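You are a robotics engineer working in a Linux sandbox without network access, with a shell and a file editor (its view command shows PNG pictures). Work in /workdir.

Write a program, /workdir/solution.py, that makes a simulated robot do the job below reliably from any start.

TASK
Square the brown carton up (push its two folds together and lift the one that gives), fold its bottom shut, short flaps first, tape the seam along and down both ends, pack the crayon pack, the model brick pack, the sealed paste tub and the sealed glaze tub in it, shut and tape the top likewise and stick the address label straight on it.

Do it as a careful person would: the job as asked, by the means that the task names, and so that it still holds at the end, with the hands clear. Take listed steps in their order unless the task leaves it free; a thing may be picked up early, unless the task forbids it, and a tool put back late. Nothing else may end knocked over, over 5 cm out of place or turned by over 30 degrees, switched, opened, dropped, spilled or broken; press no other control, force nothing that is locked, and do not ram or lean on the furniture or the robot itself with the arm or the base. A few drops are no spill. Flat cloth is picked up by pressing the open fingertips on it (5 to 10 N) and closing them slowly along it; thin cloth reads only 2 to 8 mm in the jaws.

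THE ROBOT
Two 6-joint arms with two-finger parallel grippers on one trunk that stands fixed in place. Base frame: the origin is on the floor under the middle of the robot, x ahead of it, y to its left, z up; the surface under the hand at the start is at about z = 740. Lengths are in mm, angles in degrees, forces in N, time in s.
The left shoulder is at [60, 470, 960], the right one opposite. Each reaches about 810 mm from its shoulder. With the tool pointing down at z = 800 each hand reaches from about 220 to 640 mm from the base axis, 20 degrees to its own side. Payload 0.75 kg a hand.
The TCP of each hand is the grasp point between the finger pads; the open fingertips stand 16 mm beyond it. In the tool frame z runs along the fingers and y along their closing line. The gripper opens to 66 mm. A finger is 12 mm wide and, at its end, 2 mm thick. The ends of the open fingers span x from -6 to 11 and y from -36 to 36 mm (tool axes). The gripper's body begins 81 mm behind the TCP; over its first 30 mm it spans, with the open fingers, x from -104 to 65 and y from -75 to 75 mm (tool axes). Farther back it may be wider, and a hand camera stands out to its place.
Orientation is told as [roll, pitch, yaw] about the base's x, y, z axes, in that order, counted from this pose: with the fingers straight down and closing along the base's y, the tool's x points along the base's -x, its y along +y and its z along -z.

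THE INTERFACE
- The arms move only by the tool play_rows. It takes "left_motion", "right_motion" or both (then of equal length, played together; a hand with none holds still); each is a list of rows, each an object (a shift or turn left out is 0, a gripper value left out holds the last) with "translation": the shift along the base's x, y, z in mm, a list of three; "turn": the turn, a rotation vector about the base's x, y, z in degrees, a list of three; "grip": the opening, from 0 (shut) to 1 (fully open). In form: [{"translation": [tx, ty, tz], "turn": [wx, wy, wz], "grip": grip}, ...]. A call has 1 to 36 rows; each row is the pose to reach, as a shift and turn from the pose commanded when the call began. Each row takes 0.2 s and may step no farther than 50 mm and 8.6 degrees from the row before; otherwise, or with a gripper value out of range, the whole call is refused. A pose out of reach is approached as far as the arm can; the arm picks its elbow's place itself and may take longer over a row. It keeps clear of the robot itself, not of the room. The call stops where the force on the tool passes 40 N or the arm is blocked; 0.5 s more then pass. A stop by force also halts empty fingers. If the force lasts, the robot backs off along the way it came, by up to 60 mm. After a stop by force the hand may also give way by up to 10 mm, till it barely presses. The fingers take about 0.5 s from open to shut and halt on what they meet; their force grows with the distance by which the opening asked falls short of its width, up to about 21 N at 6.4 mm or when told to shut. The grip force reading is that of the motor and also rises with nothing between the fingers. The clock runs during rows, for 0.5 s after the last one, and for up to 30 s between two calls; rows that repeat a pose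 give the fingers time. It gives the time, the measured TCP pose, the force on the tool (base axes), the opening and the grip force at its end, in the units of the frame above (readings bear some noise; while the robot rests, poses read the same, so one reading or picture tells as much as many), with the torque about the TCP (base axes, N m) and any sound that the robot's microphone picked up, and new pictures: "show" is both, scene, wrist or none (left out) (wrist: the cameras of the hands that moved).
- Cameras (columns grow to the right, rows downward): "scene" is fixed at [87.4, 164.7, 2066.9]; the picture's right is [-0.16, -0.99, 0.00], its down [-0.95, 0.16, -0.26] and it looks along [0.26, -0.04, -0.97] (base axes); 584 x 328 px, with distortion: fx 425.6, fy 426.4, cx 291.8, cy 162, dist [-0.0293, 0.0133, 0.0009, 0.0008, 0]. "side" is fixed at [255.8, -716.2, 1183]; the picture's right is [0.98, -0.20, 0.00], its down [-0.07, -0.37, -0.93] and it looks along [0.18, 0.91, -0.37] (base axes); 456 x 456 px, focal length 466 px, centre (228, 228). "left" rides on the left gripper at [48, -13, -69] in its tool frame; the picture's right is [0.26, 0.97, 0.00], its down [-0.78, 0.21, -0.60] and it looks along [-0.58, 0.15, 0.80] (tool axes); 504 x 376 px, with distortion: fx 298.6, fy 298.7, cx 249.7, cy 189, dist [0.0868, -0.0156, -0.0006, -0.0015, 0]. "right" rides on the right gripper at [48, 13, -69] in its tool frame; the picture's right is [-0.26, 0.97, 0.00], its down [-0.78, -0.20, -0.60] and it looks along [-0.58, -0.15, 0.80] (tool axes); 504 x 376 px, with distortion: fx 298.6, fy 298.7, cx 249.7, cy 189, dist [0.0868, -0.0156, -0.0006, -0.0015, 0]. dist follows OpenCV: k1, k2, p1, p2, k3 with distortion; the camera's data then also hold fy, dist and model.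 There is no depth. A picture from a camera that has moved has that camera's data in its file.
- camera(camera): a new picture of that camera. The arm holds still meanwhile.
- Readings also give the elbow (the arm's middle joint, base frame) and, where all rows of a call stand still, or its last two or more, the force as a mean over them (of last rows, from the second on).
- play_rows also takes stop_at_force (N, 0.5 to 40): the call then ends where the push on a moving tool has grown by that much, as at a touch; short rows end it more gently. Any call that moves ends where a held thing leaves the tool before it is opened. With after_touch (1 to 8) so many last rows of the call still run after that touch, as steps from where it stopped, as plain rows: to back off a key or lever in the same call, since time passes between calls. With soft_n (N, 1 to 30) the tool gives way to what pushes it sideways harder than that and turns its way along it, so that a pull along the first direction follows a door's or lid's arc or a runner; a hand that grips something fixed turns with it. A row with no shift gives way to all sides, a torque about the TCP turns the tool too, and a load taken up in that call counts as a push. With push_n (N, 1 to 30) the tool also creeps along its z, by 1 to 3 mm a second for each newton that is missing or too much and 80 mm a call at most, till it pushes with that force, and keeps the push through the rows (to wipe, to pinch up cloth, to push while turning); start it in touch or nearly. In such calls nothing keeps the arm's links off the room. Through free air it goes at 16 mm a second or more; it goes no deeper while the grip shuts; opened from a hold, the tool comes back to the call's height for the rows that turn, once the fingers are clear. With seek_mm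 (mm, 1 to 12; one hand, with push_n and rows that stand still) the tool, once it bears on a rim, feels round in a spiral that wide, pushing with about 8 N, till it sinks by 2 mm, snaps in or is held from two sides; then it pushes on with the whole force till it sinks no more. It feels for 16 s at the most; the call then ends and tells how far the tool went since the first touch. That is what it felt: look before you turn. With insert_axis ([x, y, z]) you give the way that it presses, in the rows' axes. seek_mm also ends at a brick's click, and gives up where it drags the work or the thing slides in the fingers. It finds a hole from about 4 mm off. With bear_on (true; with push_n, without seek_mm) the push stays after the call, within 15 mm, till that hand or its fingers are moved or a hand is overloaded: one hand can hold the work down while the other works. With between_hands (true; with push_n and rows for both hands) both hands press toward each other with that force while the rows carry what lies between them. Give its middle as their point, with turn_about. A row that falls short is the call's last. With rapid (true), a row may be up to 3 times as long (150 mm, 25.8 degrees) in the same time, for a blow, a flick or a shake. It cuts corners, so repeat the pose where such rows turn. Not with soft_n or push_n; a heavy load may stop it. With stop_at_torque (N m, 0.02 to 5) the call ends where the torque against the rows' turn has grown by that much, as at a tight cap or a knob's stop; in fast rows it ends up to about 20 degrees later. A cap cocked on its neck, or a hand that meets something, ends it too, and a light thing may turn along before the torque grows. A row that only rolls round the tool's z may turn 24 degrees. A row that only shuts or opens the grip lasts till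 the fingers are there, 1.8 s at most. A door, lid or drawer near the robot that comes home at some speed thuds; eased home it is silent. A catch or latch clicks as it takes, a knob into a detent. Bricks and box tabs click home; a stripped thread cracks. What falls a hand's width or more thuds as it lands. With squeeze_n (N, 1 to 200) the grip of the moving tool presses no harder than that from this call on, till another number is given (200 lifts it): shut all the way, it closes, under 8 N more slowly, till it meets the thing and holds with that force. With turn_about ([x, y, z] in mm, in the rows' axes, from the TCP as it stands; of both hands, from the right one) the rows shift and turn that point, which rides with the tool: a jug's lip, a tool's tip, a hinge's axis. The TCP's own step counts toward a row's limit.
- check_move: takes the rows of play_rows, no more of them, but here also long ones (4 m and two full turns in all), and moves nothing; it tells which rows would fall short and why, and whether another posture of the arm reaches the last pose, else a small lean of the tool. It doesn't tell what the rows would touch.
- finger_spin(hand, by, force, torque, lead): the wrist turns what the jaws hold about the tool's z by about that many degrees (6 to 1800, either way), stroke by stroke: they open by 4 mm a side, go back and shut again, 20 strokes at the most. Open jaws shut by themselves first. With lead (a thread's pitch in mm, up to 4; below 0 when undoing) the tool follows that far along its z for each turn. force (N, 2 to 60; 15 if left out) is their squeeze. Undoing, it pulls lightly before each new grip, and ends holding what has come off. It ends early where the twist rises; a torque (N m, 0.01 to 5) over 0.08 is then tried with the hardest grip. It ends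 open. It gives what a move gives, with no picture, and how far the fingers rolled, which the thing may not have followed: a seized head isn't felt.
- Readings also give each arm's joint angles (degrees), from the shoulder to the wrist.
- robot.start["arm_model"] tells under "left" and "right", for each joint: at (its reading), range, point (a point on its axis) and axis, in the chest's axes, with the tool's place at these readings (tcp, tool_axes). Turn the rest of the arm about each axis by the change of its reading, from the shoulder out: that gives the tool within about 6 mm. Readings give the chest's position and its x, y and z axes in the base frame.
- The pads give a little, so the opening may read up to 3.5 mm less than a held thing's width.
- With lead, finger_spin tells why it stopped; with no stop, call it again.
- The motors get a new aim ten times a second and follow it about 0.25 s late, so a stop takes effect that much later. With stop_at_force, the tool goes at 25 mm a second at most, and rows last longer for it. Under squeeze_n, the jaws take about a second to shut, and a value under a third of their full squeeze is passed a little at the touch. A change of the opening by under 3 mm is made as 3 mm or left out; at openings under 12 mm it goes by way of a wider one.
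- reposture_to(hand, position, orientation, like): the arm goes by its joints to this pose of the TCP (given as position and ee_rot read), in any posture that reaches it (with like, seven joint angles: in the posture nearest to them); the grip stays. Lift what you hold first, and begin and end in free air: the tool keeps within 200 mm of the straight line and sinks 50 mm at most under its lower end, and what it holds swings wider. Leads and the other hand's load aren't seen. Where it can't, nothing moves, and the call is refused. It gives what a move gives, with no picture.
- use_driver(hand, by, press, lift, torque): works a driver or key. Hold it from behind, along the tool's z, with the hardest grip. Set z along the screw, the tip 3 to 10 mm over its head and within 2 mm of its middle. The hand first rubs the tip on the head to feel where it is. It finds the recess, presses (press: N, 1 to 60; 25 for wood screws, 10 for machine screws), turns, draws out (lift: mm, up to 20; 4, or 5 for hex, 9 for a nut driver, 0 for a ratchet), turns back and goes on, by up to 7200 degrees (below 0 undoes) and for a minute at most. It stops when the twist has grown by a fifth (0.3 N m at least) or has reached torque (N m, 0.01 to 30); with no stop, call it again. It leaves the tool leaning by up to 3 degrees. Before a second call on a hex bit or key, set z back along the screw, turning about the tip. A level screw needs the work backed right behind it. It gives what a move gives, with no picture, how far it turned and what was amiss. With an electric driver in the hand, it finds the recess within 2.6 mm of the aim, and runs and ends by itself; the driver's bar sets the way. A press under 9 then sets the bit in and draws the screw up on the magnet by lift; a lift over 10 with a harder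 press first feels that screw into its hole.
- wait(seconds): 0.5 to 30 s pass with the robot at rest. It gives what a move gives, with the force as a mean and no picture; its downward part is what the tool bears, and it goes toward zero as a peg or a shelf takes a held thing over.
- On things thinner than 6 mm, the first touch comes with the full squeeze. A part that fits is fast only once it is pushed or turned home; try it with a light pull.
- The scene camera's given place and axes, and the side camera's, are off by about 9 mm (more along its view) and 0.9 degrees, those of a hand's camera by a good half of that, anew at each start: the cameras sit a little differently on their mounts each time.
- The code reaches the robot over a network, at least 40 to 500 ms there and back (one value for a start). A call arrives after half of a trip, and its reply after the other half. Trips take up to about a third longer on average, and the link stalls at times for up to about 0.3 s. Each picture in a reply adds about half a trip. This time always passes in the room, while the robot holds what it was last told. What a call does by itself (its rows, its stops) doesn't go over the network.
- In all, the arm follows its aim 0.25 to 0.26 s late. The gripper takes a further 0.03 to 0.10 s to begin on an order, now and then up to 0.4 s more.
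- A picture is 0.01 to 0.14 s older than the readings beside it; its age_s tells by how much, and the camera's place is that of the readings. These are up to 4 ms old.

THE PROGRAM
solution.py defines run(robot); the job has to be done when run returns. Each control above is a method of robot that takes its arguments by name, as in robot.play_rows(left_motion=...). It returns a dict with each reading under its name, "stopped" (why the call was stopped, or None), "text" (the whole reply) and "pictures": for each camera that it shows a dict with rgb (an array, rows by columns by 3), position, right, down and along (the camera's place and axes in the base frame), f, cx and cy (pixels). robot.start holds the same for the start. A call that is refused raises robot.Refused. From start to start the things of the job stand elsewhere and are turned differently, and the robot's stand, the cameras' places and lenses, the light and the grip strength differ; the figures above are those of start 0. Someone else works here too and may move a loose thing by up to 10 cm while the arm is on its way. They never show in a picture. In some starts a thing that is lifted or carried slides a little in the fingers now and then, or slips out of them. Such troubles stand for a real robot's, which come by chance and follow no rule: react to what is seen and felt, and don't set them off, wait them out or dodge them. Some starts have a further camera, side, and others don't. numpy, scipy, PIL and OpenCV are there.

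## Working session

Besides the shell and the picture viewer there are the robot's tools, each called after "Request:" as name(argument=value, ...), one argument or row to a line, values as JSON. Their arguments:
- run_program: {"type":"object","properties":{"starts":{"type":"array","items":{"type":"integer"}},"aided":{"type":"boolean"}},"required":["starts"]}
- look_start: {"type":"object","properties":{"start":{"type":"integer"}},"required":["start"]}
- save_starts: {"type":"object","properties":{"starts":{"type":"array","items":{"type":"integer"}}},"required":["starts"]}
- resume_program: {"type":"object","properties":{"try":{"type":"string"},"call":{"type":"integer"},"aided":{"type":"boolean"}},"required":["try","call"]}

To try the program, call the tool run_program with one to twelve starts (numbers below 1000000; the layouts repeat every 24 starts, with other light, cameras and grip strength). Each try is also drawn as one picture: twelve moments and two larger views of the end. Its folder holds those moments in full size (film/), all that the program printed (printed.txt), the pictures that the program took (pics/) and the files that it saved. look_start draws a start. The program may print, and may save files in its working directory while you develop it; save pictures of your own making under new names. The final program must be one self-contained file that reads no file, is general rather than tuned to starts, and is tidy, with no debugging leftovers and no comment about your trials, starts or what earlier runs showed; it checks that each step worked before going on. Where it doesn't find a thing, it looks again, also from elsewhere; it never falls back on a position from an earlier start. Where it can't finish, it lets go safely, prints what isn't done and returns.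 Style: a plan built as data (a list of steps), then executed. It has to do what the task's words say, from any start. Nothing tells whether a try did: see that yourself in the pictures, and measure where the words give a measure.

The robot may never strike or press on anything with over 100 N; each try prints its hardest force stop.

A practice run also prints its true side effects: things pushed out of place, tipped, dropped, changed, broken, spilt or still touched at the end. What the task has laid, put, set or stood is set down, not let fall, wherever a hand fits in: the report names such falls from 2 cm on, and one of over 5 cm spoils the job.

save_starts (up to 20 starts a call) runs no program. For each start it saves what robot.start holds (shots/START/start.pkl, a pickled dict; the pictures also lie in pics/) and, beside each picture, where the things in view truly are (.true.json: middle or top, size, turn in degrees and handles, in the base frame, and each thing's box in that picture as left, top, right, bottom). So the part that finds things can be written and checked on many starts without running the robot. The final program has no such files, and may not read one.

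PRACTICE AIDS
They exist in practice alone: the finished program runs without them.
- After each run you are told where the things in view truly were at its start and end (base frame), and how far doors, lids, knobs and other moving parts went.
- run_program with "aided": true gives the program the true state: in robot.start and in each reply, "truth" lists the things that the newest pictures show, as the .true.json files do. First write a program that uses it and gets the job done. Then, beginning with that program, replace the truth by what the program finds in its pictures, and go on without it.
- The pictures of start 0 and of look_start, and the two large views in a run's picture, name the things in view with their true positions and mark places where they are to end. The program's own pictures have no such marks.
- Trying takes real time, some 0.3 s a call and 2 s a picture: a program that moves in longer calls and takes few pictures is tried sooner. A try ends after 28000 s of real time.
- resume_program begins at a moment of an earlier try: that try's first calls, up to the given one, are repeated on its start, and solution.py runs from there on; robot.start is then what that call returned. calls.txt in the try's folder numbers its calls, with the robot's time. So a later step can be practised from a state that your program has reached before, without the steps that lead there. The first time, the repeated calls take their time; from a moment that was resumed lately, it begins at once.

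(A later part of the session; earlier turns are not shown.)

```bash
cd /workdir; wc -l src/*.py
```

```text
   362 src/arm.py
   124 src/carton.py
   236 src/eyes.py
   191 src/find.py
   646 src/job.py
   274 src/moves.py
    56 src/plan.py
   242 src/sight.py
    96 src/things.py
   103 src/world.py
  2330 total
```

```bash
cd /workdir; cat src/job.py
```

```text
from find import *

# ---------------------------------------------------------------- the steps of the job

NEAR_EDGE, FAR_EDGE = 330, 612
STANDING, UPRIGHT = TABLE + 50.6 + FLAP, TABLE + TOP
HANGING = STANDING + 22
WRIST_UP = A([0, 0, 0, -150, -50, 0])
# The height at which each thing is gripped, and its place in the carton: along, across, and turned by.
# The tall ones stand in the middle, clear of the short flaps' swing.
SPOTS = {'crayon pack': (20, 55, 5, 0), 'model brick pack': (30, -25, -31, 90), 'paste tub': (36, -25, 41, 0), 'glaze tub': (35, 32, -47, 0)}
SPARE = 14  # how much wider than a thing the jaws open
# A way to pack: its room in all and for the taking, the hand's pose on the thing's foot, and that foot where it stands and in the carton.
Way = namedtuple('Way', 'worth pick grip foot spot')


def upright(x, y, bearing, z):
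    return Pose([x, y, z], rz(bearing))


def lying(frame, opening):
    """The carton with its front wall on the table at frame."""
    carton = Carton(frame @ Pose(R=np.column_stack([Y, Z, X])), opening)
    return carton.at(carton.pose + (frame([0, 0, BOARD]) - carton.wall('front').p))


def under(carton):
    return Pose([*carton.wall('front').p[:2], TABLE], rz(bearing_of(carton.pose.R[:, 2])))


def on_side(pose):
    return Pose([pose.p[0], pose.p[1] + 20, TABLE + WIDTH / 2], rz(bearing_of(pose.R[:, 0]) - 9) @ rx(90))


def gun_in_hand(grip):
    """Its balls, its load and its roller, in the tool's axes."""
    gun = grip.inv()
    return np.column_stack([gun(GUN_BALLS[:, :3]), GUN_BALLS[:, 3]]), (.3, gun([-110, 35, 0])), gun.p


def choose(first, spread, margins, enough=12, count=260):
    """The place near first whose least margin is greatest, and that margin; margins yields them for a place."""
    worth, best = -np.inf, (first, -np.inf)
    for k, step in enumerate(np.random.default_rng(4).normal(size=(count, len(first))) * np.linspace(0, 1.3, count)[:, None] ** .6):
        place = best[0] + step * spread / 2 if k % 2 else first + step * spread
        least, cost = enough, np.linalg.norm((place - first) / spread)
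        for margin in margins(*place) if enough - cost > worth else [-np.inf]:
            least = min(least, margin)
            if least - cost <= worth:
                break
        else:
            worth, best = least - cost, (place, least)
    return best


class Job(Finder):
    def __init__(self, robot):
        super().__init__(robot)
        self.packed, self.grips = {}, {}
        self.sealed, self.gun_home = False, None

    def step(self, name, *arguments):
        getattr(self, name)(*arguments)

    def paths(self, frame, moves):
        paths = {arm: [(frame @ m.poses[k], m.gaps[k]) for m in moves if m.poses[k]] for k, arm in enumerate(self.arms)}
        return {arm: ([pose for pose, _ in paths[arm]], paths[arm][0][1]) for arm in (self.R, self.L) if paths[arm]}

    def approach(self, frame, moves, extra=()):
        for arm, (path, gap) in self.paths(frame, moves).items():
            if moves[0].poses[self.arms.index(arm)]:
                self.travel(arm, path, gap, extra)

    def perform(self, frame, moves):
        for move in moves:
            how = dict({'speed': 60}, **move.how)
            settle, firm = how.pop('settle', False), how.pop('firm', False)
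            paths = {arm: frame @ pose for arm, pose in zip(self.arms, move.poses) if pose}
            self.move(paths, forces={arm: frame.R @ f for arm, f in zip(self.arms, move.push) if f is not None},
                      grips={arm: gap for arm, gap in zip(self.arms, move.gaps) if gap is not None}, **how)
            if settle:
                self.settle(*paths)
            for arm in paths:
                arm.make_up(firm)

    def do(self, frame, moves, extra=()):
        self.approach(frame, moves, extra)
        self.perform(frame, moves[1:])

    def back_off(self, arm):
        """Back along the fingers, or straight up from pressing or with a load, as far as the arm can."""
        way = Z if arm.holds or arm.force[2] < -5 else -arm.target.R[:, 2]
        self.move({arm: arm.target}, forces={arm: NONE})
        for length in (65, 50, 35, 20):
            try:
                return self.move({arm: arm.target + length * way}, speed=50)
            except Unreachable:
                continue

    def pause(self, seconds):
        self.read(self.robot.wait(seconds=seconds))

    def ease(self, frame, moves, carried=None, without=None):
        """How well the arms can make these moves: the least room of the joints (degrees) or clearance (2 mm)."""
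        least = np.inf
        blocks = self.obstacles(without)
        for arm, (path, gap) in self.paths(frame, moves).items():
            tracks = postures(arm, path, False)
            if not tracks:
                return -50
            track = max(tracks, key=lambda t: min(map(room, t)))
            own, arm.carried = arm.carried, arm.carried if carried is None else A(carried).reshape(-1, 4)
            space, things = Space(arm, blocks), Space(arm, blocks[len(self.room):])
            clearance = min(*(space.clearance(q, False) for q in track), *(things.clearance_of(pose, gap or 0) for pose in path))
            bends, elbow = track[:, 4] * np.sign(track[0, 4]), track[:, 2].min()
            least = min(least, *map(room, track), bends.min(), clearance / 2 + 2, elbow - 58 if without else elbow / 2 - 10)
            arm.carried = own
        return least

    def leeway(self, *cartons):
        """How far they keep from the other things, on the same scale."""
        points = np.vstack([block.rim() for blocks in self.things.values() for block in blocks])
        gaps = [block.distance(points) for carton in cartons for block in carton.blocks().values()]
        return (min(gaps) if min(gaps) > 3 else min(carton.footprint.distance(points) for carton in cartons)) / 2 + 2

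    # ---- squaring up

    def line_up(self):
        """Drags the flat carton to where both hands can work on it."""
        def margins(x, y, yaw):
            frame = Pose([x, y, TABLE], rz(yaw))
            yield frame([-126.6, -25, 0])[0] - NEAR_EDGE + 6
            yield farthest - lying(frame, 2).corners[:, 0].max() + 12
            yield self.leeway(lying(frame, 2), lying(frame, 110))
            yield self.ease(frame, sum(crack_moves(), []))
            yield self.ease(Pose(), hook_moves(lying(frame, 55)))

        if self.carton.opening > 40:
            return
        farthest = max(FAR_EDGE, self.carton.corners[:, 0].max())
        for attempt in range(4):
            now = under(self.see_carton(spread=(5, 5, 2), opening=1))
            (x, y, yaw), least = choose(A([max(now.p[0], 472), now.p[1], 0]), [12, 18, 4], margins, 10)
            if min(margins(*now.p[:2], bearing_of(now.R[:, 0]))) > max(least - 2 - attempt, min(3, least - 1 - attempt / 2)):
                return
            start, goal = (frame @ Pose([0, -75, 0]) for frame in (now, Pose([x, y, TABLE], rz(yaw))))
            ways = [[start.toward(goal, share) + bow * np.sin(share * np.pi) * Y for share in (.15, .3, .5, .75, 1)] for bow in (0, 12, -12, 25, -25)]
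            way = max(ways, key=lambda way: min(8, self.leeway(*(lying(frame @ Pose([0, 75, 0]), 2) for frame in way[:-1]))))
            self.do(start, [press_flat(90), press_flat(6, settle=True), press_flat(0, speed=20), press_flat(0, 8)])
            for frame in way:
                self.perform(frame, [press_flat(0, 8, speed=40, spin=12)])
            self.perform(goal, [press_flat(6, speed=30), press_flat(70)])
            self.carton = lying(goal @ Pose([0, 75, 0]), 2)
        raise Failed('the flat carton does not get to a good place')

    def open_up(self):
        if self.carton.opening > 40:
            return
        frame = under(self.carton)
        crack, widen, leave = crack_moves()
        self.do(frame, crack)
        flat, views = self.carton, [self.overview(), self.view(self.R)]
        fits = [self.fit_carton(views, flat.opened(a), [5, 8, 3], 5) for a in (4, 26)]
        self.note('crack', *[(round(c.opening), round(f.found), f.shown) for c, f in fits])
        if best_fit(fits)[0].opening < 15:
            raise Failed('the fold has not given')
        self.perform(frame, widen + leave)
        self.carton = self.carton.opened(55)
        if self.see_carton(opening=10).opening < 40:
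            raise Failed('the carton has not opened')

    def take_up(self):
        """The right hand takes the carton by a long bottom flap and holds it bottom up."""
        R, carton = self.R, self.carton
        if carton.pose.R[2, 2] > .5:
            self.do(Pose(), carry_moves(carton, carton.pose)[0])
        else:
            self.do(Pose(), hook_moves(carton))
            carton = carton.at(R.target @ pinch(carton.flap('back', 'bottom'), 33, 0).inv() @ carton.pose).turned_over()
        self.carton, held = carton, R.target.inv() @ carton.pose
        points = held(carton.pose.inv()(carton.hull.rim(45)))
        R.take('carton', np.column_stack([points, [4] * len(points)]))
        self.check_hold(R, BOARD)
        self.move({R: R.target + 40 * Z})
        self.carton = carton.at(R.target @ held)
        self.go(R, R.ik((self.shearing_place() + 25 * Z) @ held.inv()))
        R.take('carton')
        self.carton = carton.at(R.pose @ held)
        self.check_hold(R, BOARD)
        self.see_carton(spread=(8, 8, 4, 8, 3, 3), opening=6)

    def shearing_place(self):
        def margins(x, y):
            frame = upright(x, y, 90, HANGING)
            yield self.leeway(Carton(frame, opening), Carton(frame, 45))
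            yield self.ease(frame, sum(shear_moves(opening, wall), []), ())
            yield x - NEAR_EDGE - 70

        opening, wall = self.carton.opening, self.carton.wall('front').inv() @ self.R.target
        return upright(*choose(A([420, -75]), [15, 25], margins)[0], 90, HANGING)

    def bring_held(self, goal, **how):
        self.move({self.R: goal @ self.carton.pose.inv() @ self.R.target}, **how)
        self.carton = self.carton.at(goal)

    def square_up(self):
        """Shears the hanging carton beyond square until it stays square, and stands it where it is to be shut."""
        self.take_up()
        frame = self.shearing_place()
        for _ in range(4):
            self.bring_held(frame, speed=40)
            push, back = shear_moves(self.carton.opening, self.carton.wall('front').inv() @ self.R.target)
            self.do(frame, push)
            self.pause(14)
            self.perform(frame, back)
            self.carton = Carton(frame)
            if self.see_carton(spread=(6, 6, 3, 5, 2, 2), opening=6).opening < 93:
                break
        self.park(self.L)
        self.set_carton_down(self.working_place(STANDING)[0])
        if abs(self.see_carton(opening=4).opening - 90) > 4:
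            raise Failed('the carton is not square')

    def set_carton_down(self, place):
        R = self.R
        self.bring_held(upright(*place, HANGING), speed=60)
        self.settle(R)
        self.bring_held(upright(*place, STANDING), speed=25)
        R.take(None)
        self.grip({R: 30})
        self.back_off(R)

    # ---- shutting and taping the end that is up

    def elbow_room(self, frame):
        """How far the end of the gun's handle keeps from the left arm while that holds the carton."""
        tracks = postures(self.L, [frame @ corner_moves()[0][-1].poses[0]])
        ends = A([(frame @ move.poses[1] @ GUN_GRIP.inv())(GUN_BALLS[-1, :3]) for move in tape_moves(GUN_GRIP)[5]])
        points, radii = balls(self.L, tracks[0][0], 0) if tracks else (ends, 0)
        return (np.linalg.norm(points - ends[:, None], axis=2) - radii).min() - GUN_BALLS[-1, 3]

    def work_margins(self, x, y, bearing, z):
        frame = upright(x, y, bearing, z)
        yield self.leeway(self.carton.at(frame)) - 4
        yield self.elbow_room(upright(x, y, bearing - 2.5, z)) / 3 + 2
        yield self.ease(frame, short_moves()) + 3
        yield self.ease(frame, sum(tape_moves(GUN_GRIP), []), gun_in_hand(GUN_GRIP)[0], 'tape gun')
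        yield self.ease(frame, long_moves(-16 * (z < STANDING - 20)) + sum(seam_moves(), [])) + 3
        yield self.ease(frame, crease_moves())
        yield self.ease(frame, sum(corner_moves(), []))
        if frame.p[2] > UPRIGHT + 20:
            yield self.ease(Pose(), tumble_moves(self.carton.at(frame), on_side(frame), *TO_SIDE))

    def work_margin(self):
        pose = self.carton.pose
        return min(self.work_margins(*pose.p[:2], bearing_of(pose.R[:, 0]), pose.p[2]))

    def carry(self, goal):
        """Sets the carton at goal, by a long flap that stands up or else between both hands; tells whether there was room to."""
        ways = [sum(carry_moves(self.carton, goal, *grip), []) for grip in (('front', 33, 180), ('back', -30, 0)) if abs(self.carton.angles(grip[:1])) < 25]
        ways = [(min(4, self.ease(Pose(), moves)), moves) for moves in ways + [tumble_moves(self.carton, goal, *LEVEL)]]
        ease, moves = max(ways, key=lambda way: way[0])
        if ease > 2:
            self.do(Pose(), moves)
            self.carton = self.carton.at(goal)
        return ease > 2

    def working_place(self, z):
        return choose(A([412, -127, 114.5]), [12, 16, 3], lambda *place: self.work_margins(*place, z), 8)

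    def bring_to_work(self):
        if self.carton.pose.p[2] > UPRIGHT + 20 and self.carton.angles(SHORT).min() < 48 and abs(self.carton.opening - 90) > 4:
            self.square_up()
        place, least = self.working_place(self.carton.pose.p[2])
        for attempt in range(4):
            margin = self.work_margin()
            if margin > min(least - 2, 4) - attempt or not self.carry(upright(*place, self.carton.pose.p[2])) and margin > 0:
                return
            self.see_carton(LONG)
        raise Failed('the carton does not get to a good place')

    def stand_long_flaps(self):
        """Gets them upright or a little outward, clear of the short ones' way."""
        peaks = A([30.0, 30.0])
        for _ in range(5):
            angles = self.carton.angles(LONG)[::-1]
            if angles.max() > 3:
                self.do(self.carton.pose, each(*(spread_moves(a, min(a - 8, -30)) for a in angles)))
                self.carton.set(LONG, -12)
            elif angles.min() < -16:
                self.do(self.carton.pose, each(*(raise_moves(a, peak if a < -12 else a + 20) for a, peak in zip(angles, peaks))))
                self.carton.set(LONG, -10)
                peaks += 6
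            else:
                return
            self.see_carton(LONG)
        raise Failed('the long flaps do not stand up')

    def fold_short_flaps(self):
        for _ in range(4):
            angles = self.carton.angles(SHORT)
            if angles.min() > 85:
                return
            if angles.min() < 48:
                self.do(self.carton.pose, short_moves(max(0, angles.min() - 10)))
                self.carton.set(SHORT, 68)
            else:
                self.do(self.carton.pose, crease_moves())
< truncated lines 309-334 >
...ight):
            return Pose((self.places['tape gun'] @ GUN_GRIP).p + height * Z, path[0].R)

        self.go(R, R.ik(hand(75), WRIST_UP), 56)
        self.settle(R)
        self.places['tape gun'] = self.confirm('tape gun', R)
        path = self.gun_path(self.places['tape gun'], GUN_GRIP)
        self.move({R: hand(12)}, speed=60)
        self.settle(R)
        self.move({R: hand(0)}, speed=25)
        self.grip({R: 0}, hold=5)
        if not 15 < R.gap < 27:
            raise Failed('the hand has missed the handle')
        self.gun_home = self.gun_home or self.places['tape gun']
        del self.things['tape gun']
        self.hold_gun(GUN_GRIP)
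        self.move({R: path}, speed=60)
        self.check_hold(R, 21)

    def hold_gun(self, grip):
        self.grips['tape gun'] = grip
        self.R.take('tape gun', *gun_in_hand(grip))

    def measure_gun(self):
        grip, fit = self.gun_grip(self.grips['tape gun'])
        if fit.share < .3:
            raise Failed('the gun does not show in the hand')
        self.hold_gun(grip)
        stages = tape_moves(grip)
        if not postures(self.R, self.paths(self.carton.pose, sum(stages, []))[self.R][0], False):
            raise Failed('the gun has turned too far in the hand')
        return stages

    def roller(self):
        """Where the readings put its middle, from the middle of the carton's top."""
        return self.carton.pose.inv()(self.R.pose(self.R.point)) - TOP * Z

    def perform_until(self, moves, done):
        return any(self.perform(self.carton.pose, [move]) or done() for move in moves)

    def tape(self):
        frame = self.carton.pose
        stages = tape_moves(self.grips['tape gun'])
        self.approach(frame, sum(stages, []))
        self.perform(frame, self.measure_gun()[0][1:2])
        near, up, over, first, second, down, cut, away = self.measure_gun()
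        self.taped = None
        self.perform(frame, near[2:] + up)
        wall = self.roller()[0]
        if not self.perform_until(over, lambda: self.roller()[0] > wall + 6) or self.perform_until(first, lambda: self.roller()[2] < 2):
            raise Failed('the roller has not got onto the top')
        hold, leave = corner_moves()
        self.perform(frame, seam_moves()[1])
        self.do(frame, hold)
        if self.perform_until(second, lambda: self.roller()[2] < 0 or abs(self.roller()[1]) > 14):
            raise Failed('the roller has left the seam')
        self.perform(frame, down)
        self.perform_until(cut, lambda: 'snap' in self.sounds)
        self.perform(frame, away[:1] + leave)
        self.park(self.L)
        self.perform(frame, away[1:])

    def put_back(self, name):
        arm, pose = next(arm for arm in self.arms if arm.holds == name), self.gun_home if name == 'tape gun' else self.places[name]
        path = self.gun_path(pose, self.grips[name])[::-1] if name == 'tape gun' else [pose @ self.grips[name] + z * Z for z in (80, 25, 0)]
        self.travel(arm, path)
        self.move({arm: path[1:]}, speed=30)
        if arm.gap < 1 and name != 'label':
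            raise Failed(f'the {name} has left the hand')
        arm.take(None)
        self.grip({arm: min(66, arm.gap + 30)})
        self.move({arm: arm.target + 100 * Z})
        self.know(name, pose)

    def tidy_gun(self):
        """Brings a gun that has been dropped back to its place."""
        if any(A(self.places['tape gun'].apart(self.gun_home)) > [20, 12]):
            self.fetch_gun()
            self.put_back('tape gun')
        self.gun_home = None

    def see_tape(self):
        """Notes whether tape holds the flaps, and whether it seals them: all along the seam and down both ends."""
        frame = self.see_carton(LONG).pose
        stations = [frame @ Pose([along, 0, TOP]) for along in range(-104, 105, 16)]
        stations += [frame @ Pose([end * LENGTH / 2, 0, TOP - down], ry(end * 90)) for end in (-1, 1) for down in (12, 22, 32)]
        covers = []
        for aside in (0, 25, -25):
            for arm in self.arms:
                end = frame([-arm.side * LENGTH / 2, 0, TOP - 10])
                covers.append(list(self.tape_cover(self.look(arm, end, bearing_of(end - frame.p) + aside, 45, 260), stations)))
            best = [max((c for c in column if c is not None), default=None) for column in zip(*covers)]
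            self.note('tape', [None if b is None else round(b, 2) for b in best])
            if None not in best and min(best) > .25:
                break
        covered = [cover is None or cover > .25 for cover in best]
        self.taped = bool(sum(covered[:-6]) > 4 and self.carton.angles(LONG).max() > 70)
        if self.taped:
            self.carton.set(WALLS, 90)
        self.sealed = self.taped and all(covered)

    def check_tape(self):
        self.see_tape()
        if not self.sealed:
            raise Failed('the tape does not cover the seam and both ends')

    # ---- turning over and packing

    def tumble(self, goal, how):
        moves = tumble_moves(self.carton, goal, *how)
        self.approach(Pose(), moves)
        self.perform(Pose(), moves[1:3])
        held = self.R.target.inv() @ self.carton.pose
        try:
            self.perform(Pose(), moves[3:-1])
        finally:
            self.carton = self.carton.at(self.R.target @ held)
        self.carton = self.carton.at(goal)
        self.perform(Pose(), moves[-1:])

    def packing_place(self):
        def margins(x, y, bearing):
            frame = upright(x, y, bearing, UPRIGHT)
            yield self.leeway(Carton(frame))
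            yield Carton(frame).hull.distance(grippers) / 2 + 2
            yield self.ease(frame, spread_moves(0, -115) + [one(LEFT, tip_at([-22, -25, -35], DOWN @ rz(90)))]) + 2
            if self.taped:
                yield self.ease(Pose(), tumble_moves(self.carton, frame @ Pose(R=rx(180)), *TO_BOTTOM))

        grippers = np.vstack([self.places[name]([[0, y, 100] for y in (-78, 0, 78)]) for name in ITEMS if 'pack' in name])
        return upright(*choose(A([375, -8, 95]), [8, 10, 3], margins)[0], UPRIGHT)

    def turn_over(self):
        if self.taped and self.carton.pose.R[2, 2] > .5:
            self.tumble(on_side(self.carton.pose), TO_SIDE)
            self.see_carton()
        if self.taped and self.carton.pose.R[2, 2] > -.5:
            self.tumble(self.packing_place() @ Pose(R=rx(180)), TO_BOTTOM)
        if self.taped:
            self.carton, self.taped, self.sealed = self.carton.turned_over(), False, False
        self.see_carton(WALLS)
        place = self.packing_place()
        if any(A(self.carton.pose.apart(place)) > [30, 10]) and self.carry(place):
            self.see_carton(WALLS)

    def spread_long_flaps(self):
        for _ in range(3):
            angles = self.carton.angles(LONG)[::-1]
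            if angles.max() < -52:
                return
            self.do(self.carton.pose, each(*(spread_moves(a, -115) for a in angles)))
            self.carton.set(LONG, -66)
            self.see_carton(LONG)
        raise Failed('the long flaps do not stay spread')

    def ways_to_pack(self, name):
        """Finds the thing, and gives the ways of gripping it, the one that leaves most room first."""
        (length, width, thickness), (height, *place, yaw) = THINGS[name].size, SPOTS[name]
        turns, middle = [Pose(R=rz(a)) for a in range(0, 360, 180 if length > width else 15)], Pose(thickness / 2 * Z)
        pose = self.find(name)
        del self.things[name]
        feet = [(pose @ t @ Pose(R=rx(lean)) @ middle.inv(), abs(lean)) for t in turns for lean in ((0, -9, 9, -16, 16) if length > width else (0,))]
        packed = [block for other, pose in self.packed.items() for block in THINGS[other].blocks(self.carton.pose @ pose)]
        space, inside, ways = self.space(self.L, width + 10), Space(self.L, packed + [self.carton.blocks()[wall] for wall in WALLS]), []

        def worth(*path):
            tracks = postures(self.L, path, False)
            return max([min(*map(room, t), t[:, 2].min() - 18, *(space.clearance(q, False) for q in t)) for t in tracks], default=-99)

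        for pitch in (-24, -18, -9, 0, 9, 18):
            for along in np.unique(np.linspace(width - length, length - width, 5) / 2):
                grip = tip_at([along, 0, height], ry(pitch) @ DOWN) @ Pose([0, 0, 10])
                picks = [(min(worth(hand @ Pose([0, 0, -70]), hand), space.clearance_of(hand, width + SPARE) + 3, 12) - lean / 3, foot)
                         for foot, lean in feet for hand in [foot @ grip]]
                puts = [(min(worth(hand + 135 * Z, hand + 60 * Z, hand), inside.clearance_of(hand, width) + 6, 12), spot)
                        for spot in (Pose([*place, FLOOR], rz(yaw)) @ t for t in turns) for hand in [self.carton.pose @ spot @ grip]]
                (pick, foot), (put, spot) = (max(choices, key=lambda choice: choice[0]) for choices in (picks, puts))
                ways.append(Way(min(pick, put) + max(pick, put) / 5 - abs(along) * .05 - abs(pitch) * .03, pick, grip, foot, spot))
        self.know(name, pose)
        return sorted(ways, key=lambda way: -way.worth)

    def take_item(self, name, way):
        L, (length, width, height), grip = self.L, THINGS[name].size, way.grip
        self.note('packing', way.worth, way.pick, turn_of(grip.R @ DOWN), grip.p, 'lean', np.degrees(np.arccos(min(1, way.foot.R[2, 2]))))
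        self.travel(L, [way.foot @ grip @ Pose([0, 0, -back]) for back in (58, 0)], width + SPARE)
        self.settle(L)
        foot = self.confirm(name, L) @ self.places[name].inv() @ way.foot
        self.move({L: foot @ grip @ Pose([0, 0, grip([2.8, 0, 16])[2] - height - 7])})
        self.settle(L)
        self.move({L: foot @ grip}, speed=40)
        self.grip({L: 0}, hold=5)
        middles = grip.inv()([[x, 0, height / 2] for x in np.linspace(width - length, length - width, 3) / 2])
        self.places[name], self.grips[name] = foot @ Pose(height / 2 * Z), grip + -height / 2 * Z
        L.take(name, np.column_stack([middles, [np.hypot(width, height) / 2] * 3]), (.1, middles[1]))
        del self.things[name]
        self.check_hold(L, width)

    def draw_out(self, name, way):
        """Sets it a little farther from the label's feeder."""
        L = self.L
        self.take_item(name, way)
        shift = 28 * unit((self.places[name].p - self.things['label'][0].pose.p) * [1, 1, 0])
        self.move({L: [L.target + 8 * Z, L.target + 8 * Z + shift, L.target + Z + shift]}, speed=30)
        L.take(None)
        self.grip({L: L.gap + SPARE})
        self.move({L: L.target @ Pose([0, 0, -70])}, speed=60)
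        self.know(name, self.places[name] + shift)

    def pack(self, name):
        if name in self.grips and self.note_packed(name):
            return
        L, width, ways = self.L, THINGS[name].size[1], self.ways_to_pack(name)
        if Space(L, self.things['label']).clearance_of(ways[0].foot @ ways[0].grip, width + SPARE) < 4:
            self.draw_out(name, max(ways, key=lambda way: way.pick))
            ways = self.ways_to_pack(name)
        if ways[0].worth < -4:
            raise Failed(f'there is no room to pack the {name}')
        self.take_item(name, ways[0])
        self.move({L: L.target @ Pose([0, 0, -70])}, speed=60)
        self.check_hold(L, width)
        hand = self.carton.pose @ ways[0].spot @ ways[0].grip
        self.travel(L, [hand + 135 * Z, hand])
        self.check_hold(L, width)
        self.move({L: hand + 45 * Z}, speed=60)
        self.settle(L)
        self.move({L: hand + -Z}, speed=30, persist=0)
        L.take(None)
        self.grip({L: width + 6})
        self.move({L: hand + 135 * Z}, speed=60)
        self.see_carton()
        if not self.note_packed(name):
            raise Failed(f'the {name} is not in the carton')

    def note_packed(self, name):
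        pose = self.see_in_carton(name)
        if pose:
            self.packed[name] = pose
        return pose

    def check_hold(self, arm, width):
        if not max(.8, width - 6) < arm.gap < width + 3:
            raise Failed(f'the {arm.holds} is not in the hand')

    # ---- the label

    def peel_label(self):
        if self.L.holds:
            return
        reach, pull = peel_moves()
        frame = self.find('label')
        self.approach(frame, reach + pull)
        self.settle(self.L)
        self.confirm('label', self.L)
        self.perform(frame, reach[1:] + pull)
        self.grips['label'] = reach[-1].poses[0]
        self.L.take('label', LABEL_BALLS)

    def stick_label(self):
        L, frame = self.L, self.see_carton().pose
        self.do(frame, label_moves()[0][:2])
        slip, fit = self.label_slip(self.look(self.R, L.pose([0, -10, 60]), bearing_of(-frame.R[:, 0]), 45, 300))
        if fit.share < .5:
            L.take(None)
            raise Failed('the label is not in the hand')
        lay, pin, press = label_moves(slip)
        self.perform(frame, lay[1:])
        L.take(None)
        self.do(frame, pin)
        self.park(L)
        self.perform(frame, press)

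    def check_label(self):
        frame = self.see_carton().pose
        view = self.look(self.R, frame([0, LABEL_SIDE, TOP]), rise=75, distance=280)
        pose, _ = STUCK_LABEL.spot(view, frame.p, 110, Pose((frame.p[2] + TOP) * Z))
        pose, fit = STUCK_LABEL.fit([view], pose, [4, 4, 4])
        pose = frame.inv() @ pose
        self.note('label', pose.p, wrap(bearing_of(pose.R[:, 0]), 180), fit.share)
        if fit.share < .5 or abs(wrap(bearing_of(pose.R[:, 0]), 180)) > 6 or abs(pose.p[1]) > 44:
            raise Failed('the label does not lie straight on the top')

    # ---- after a mishap

    def withdraw(self, arm):
        """Out of whatever the hand is at, with what it means to hold."""
        if arm.holds != 'label' and arm.gap < 1 or arm.holds == 'carton' and arm.gap > 7:
            arm.take(None)
        if arm.holds == 'carton':
            return self.set_carton_down([*self.carton.pose.p[:2], 90])
        if not arm.holds and 1 < arm.gap < 40:
            self.grip({arm: min(66, arm.gap + 30)}, forces={arm: NONE})
        if self.carton and self.carton.hull.distance(balls(arm, arm.goal, arm.gap)[0]) < 30:
            self.back_off(arm)

    def clear_hands(self, keep=()):
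        for arm in (self.R, self.L):
            self.withdraw(arm)
        self.park()
        for arm in self.arms:
            if arm.holds and arm.holds not in keep:
                self.put_back(arm.holds)
        self.park()

    def recover(self):
        self.clear_hands(keep=['label'])
        if self.gun_home and 'tape gun' not in self.things:
            self.find('tape gun')
        if self.carton and any(A(self.carton.pose.apart(self.carton.resting().pose)) > [6, 4]):
            self.see_fallen_carton()
        if self.taped is None:
            self.see_tape()
        elif self.carton:
            self.see_carton(WALLS if self.carton.pose.R[2, 2] > .5 else (), opening=10)
```

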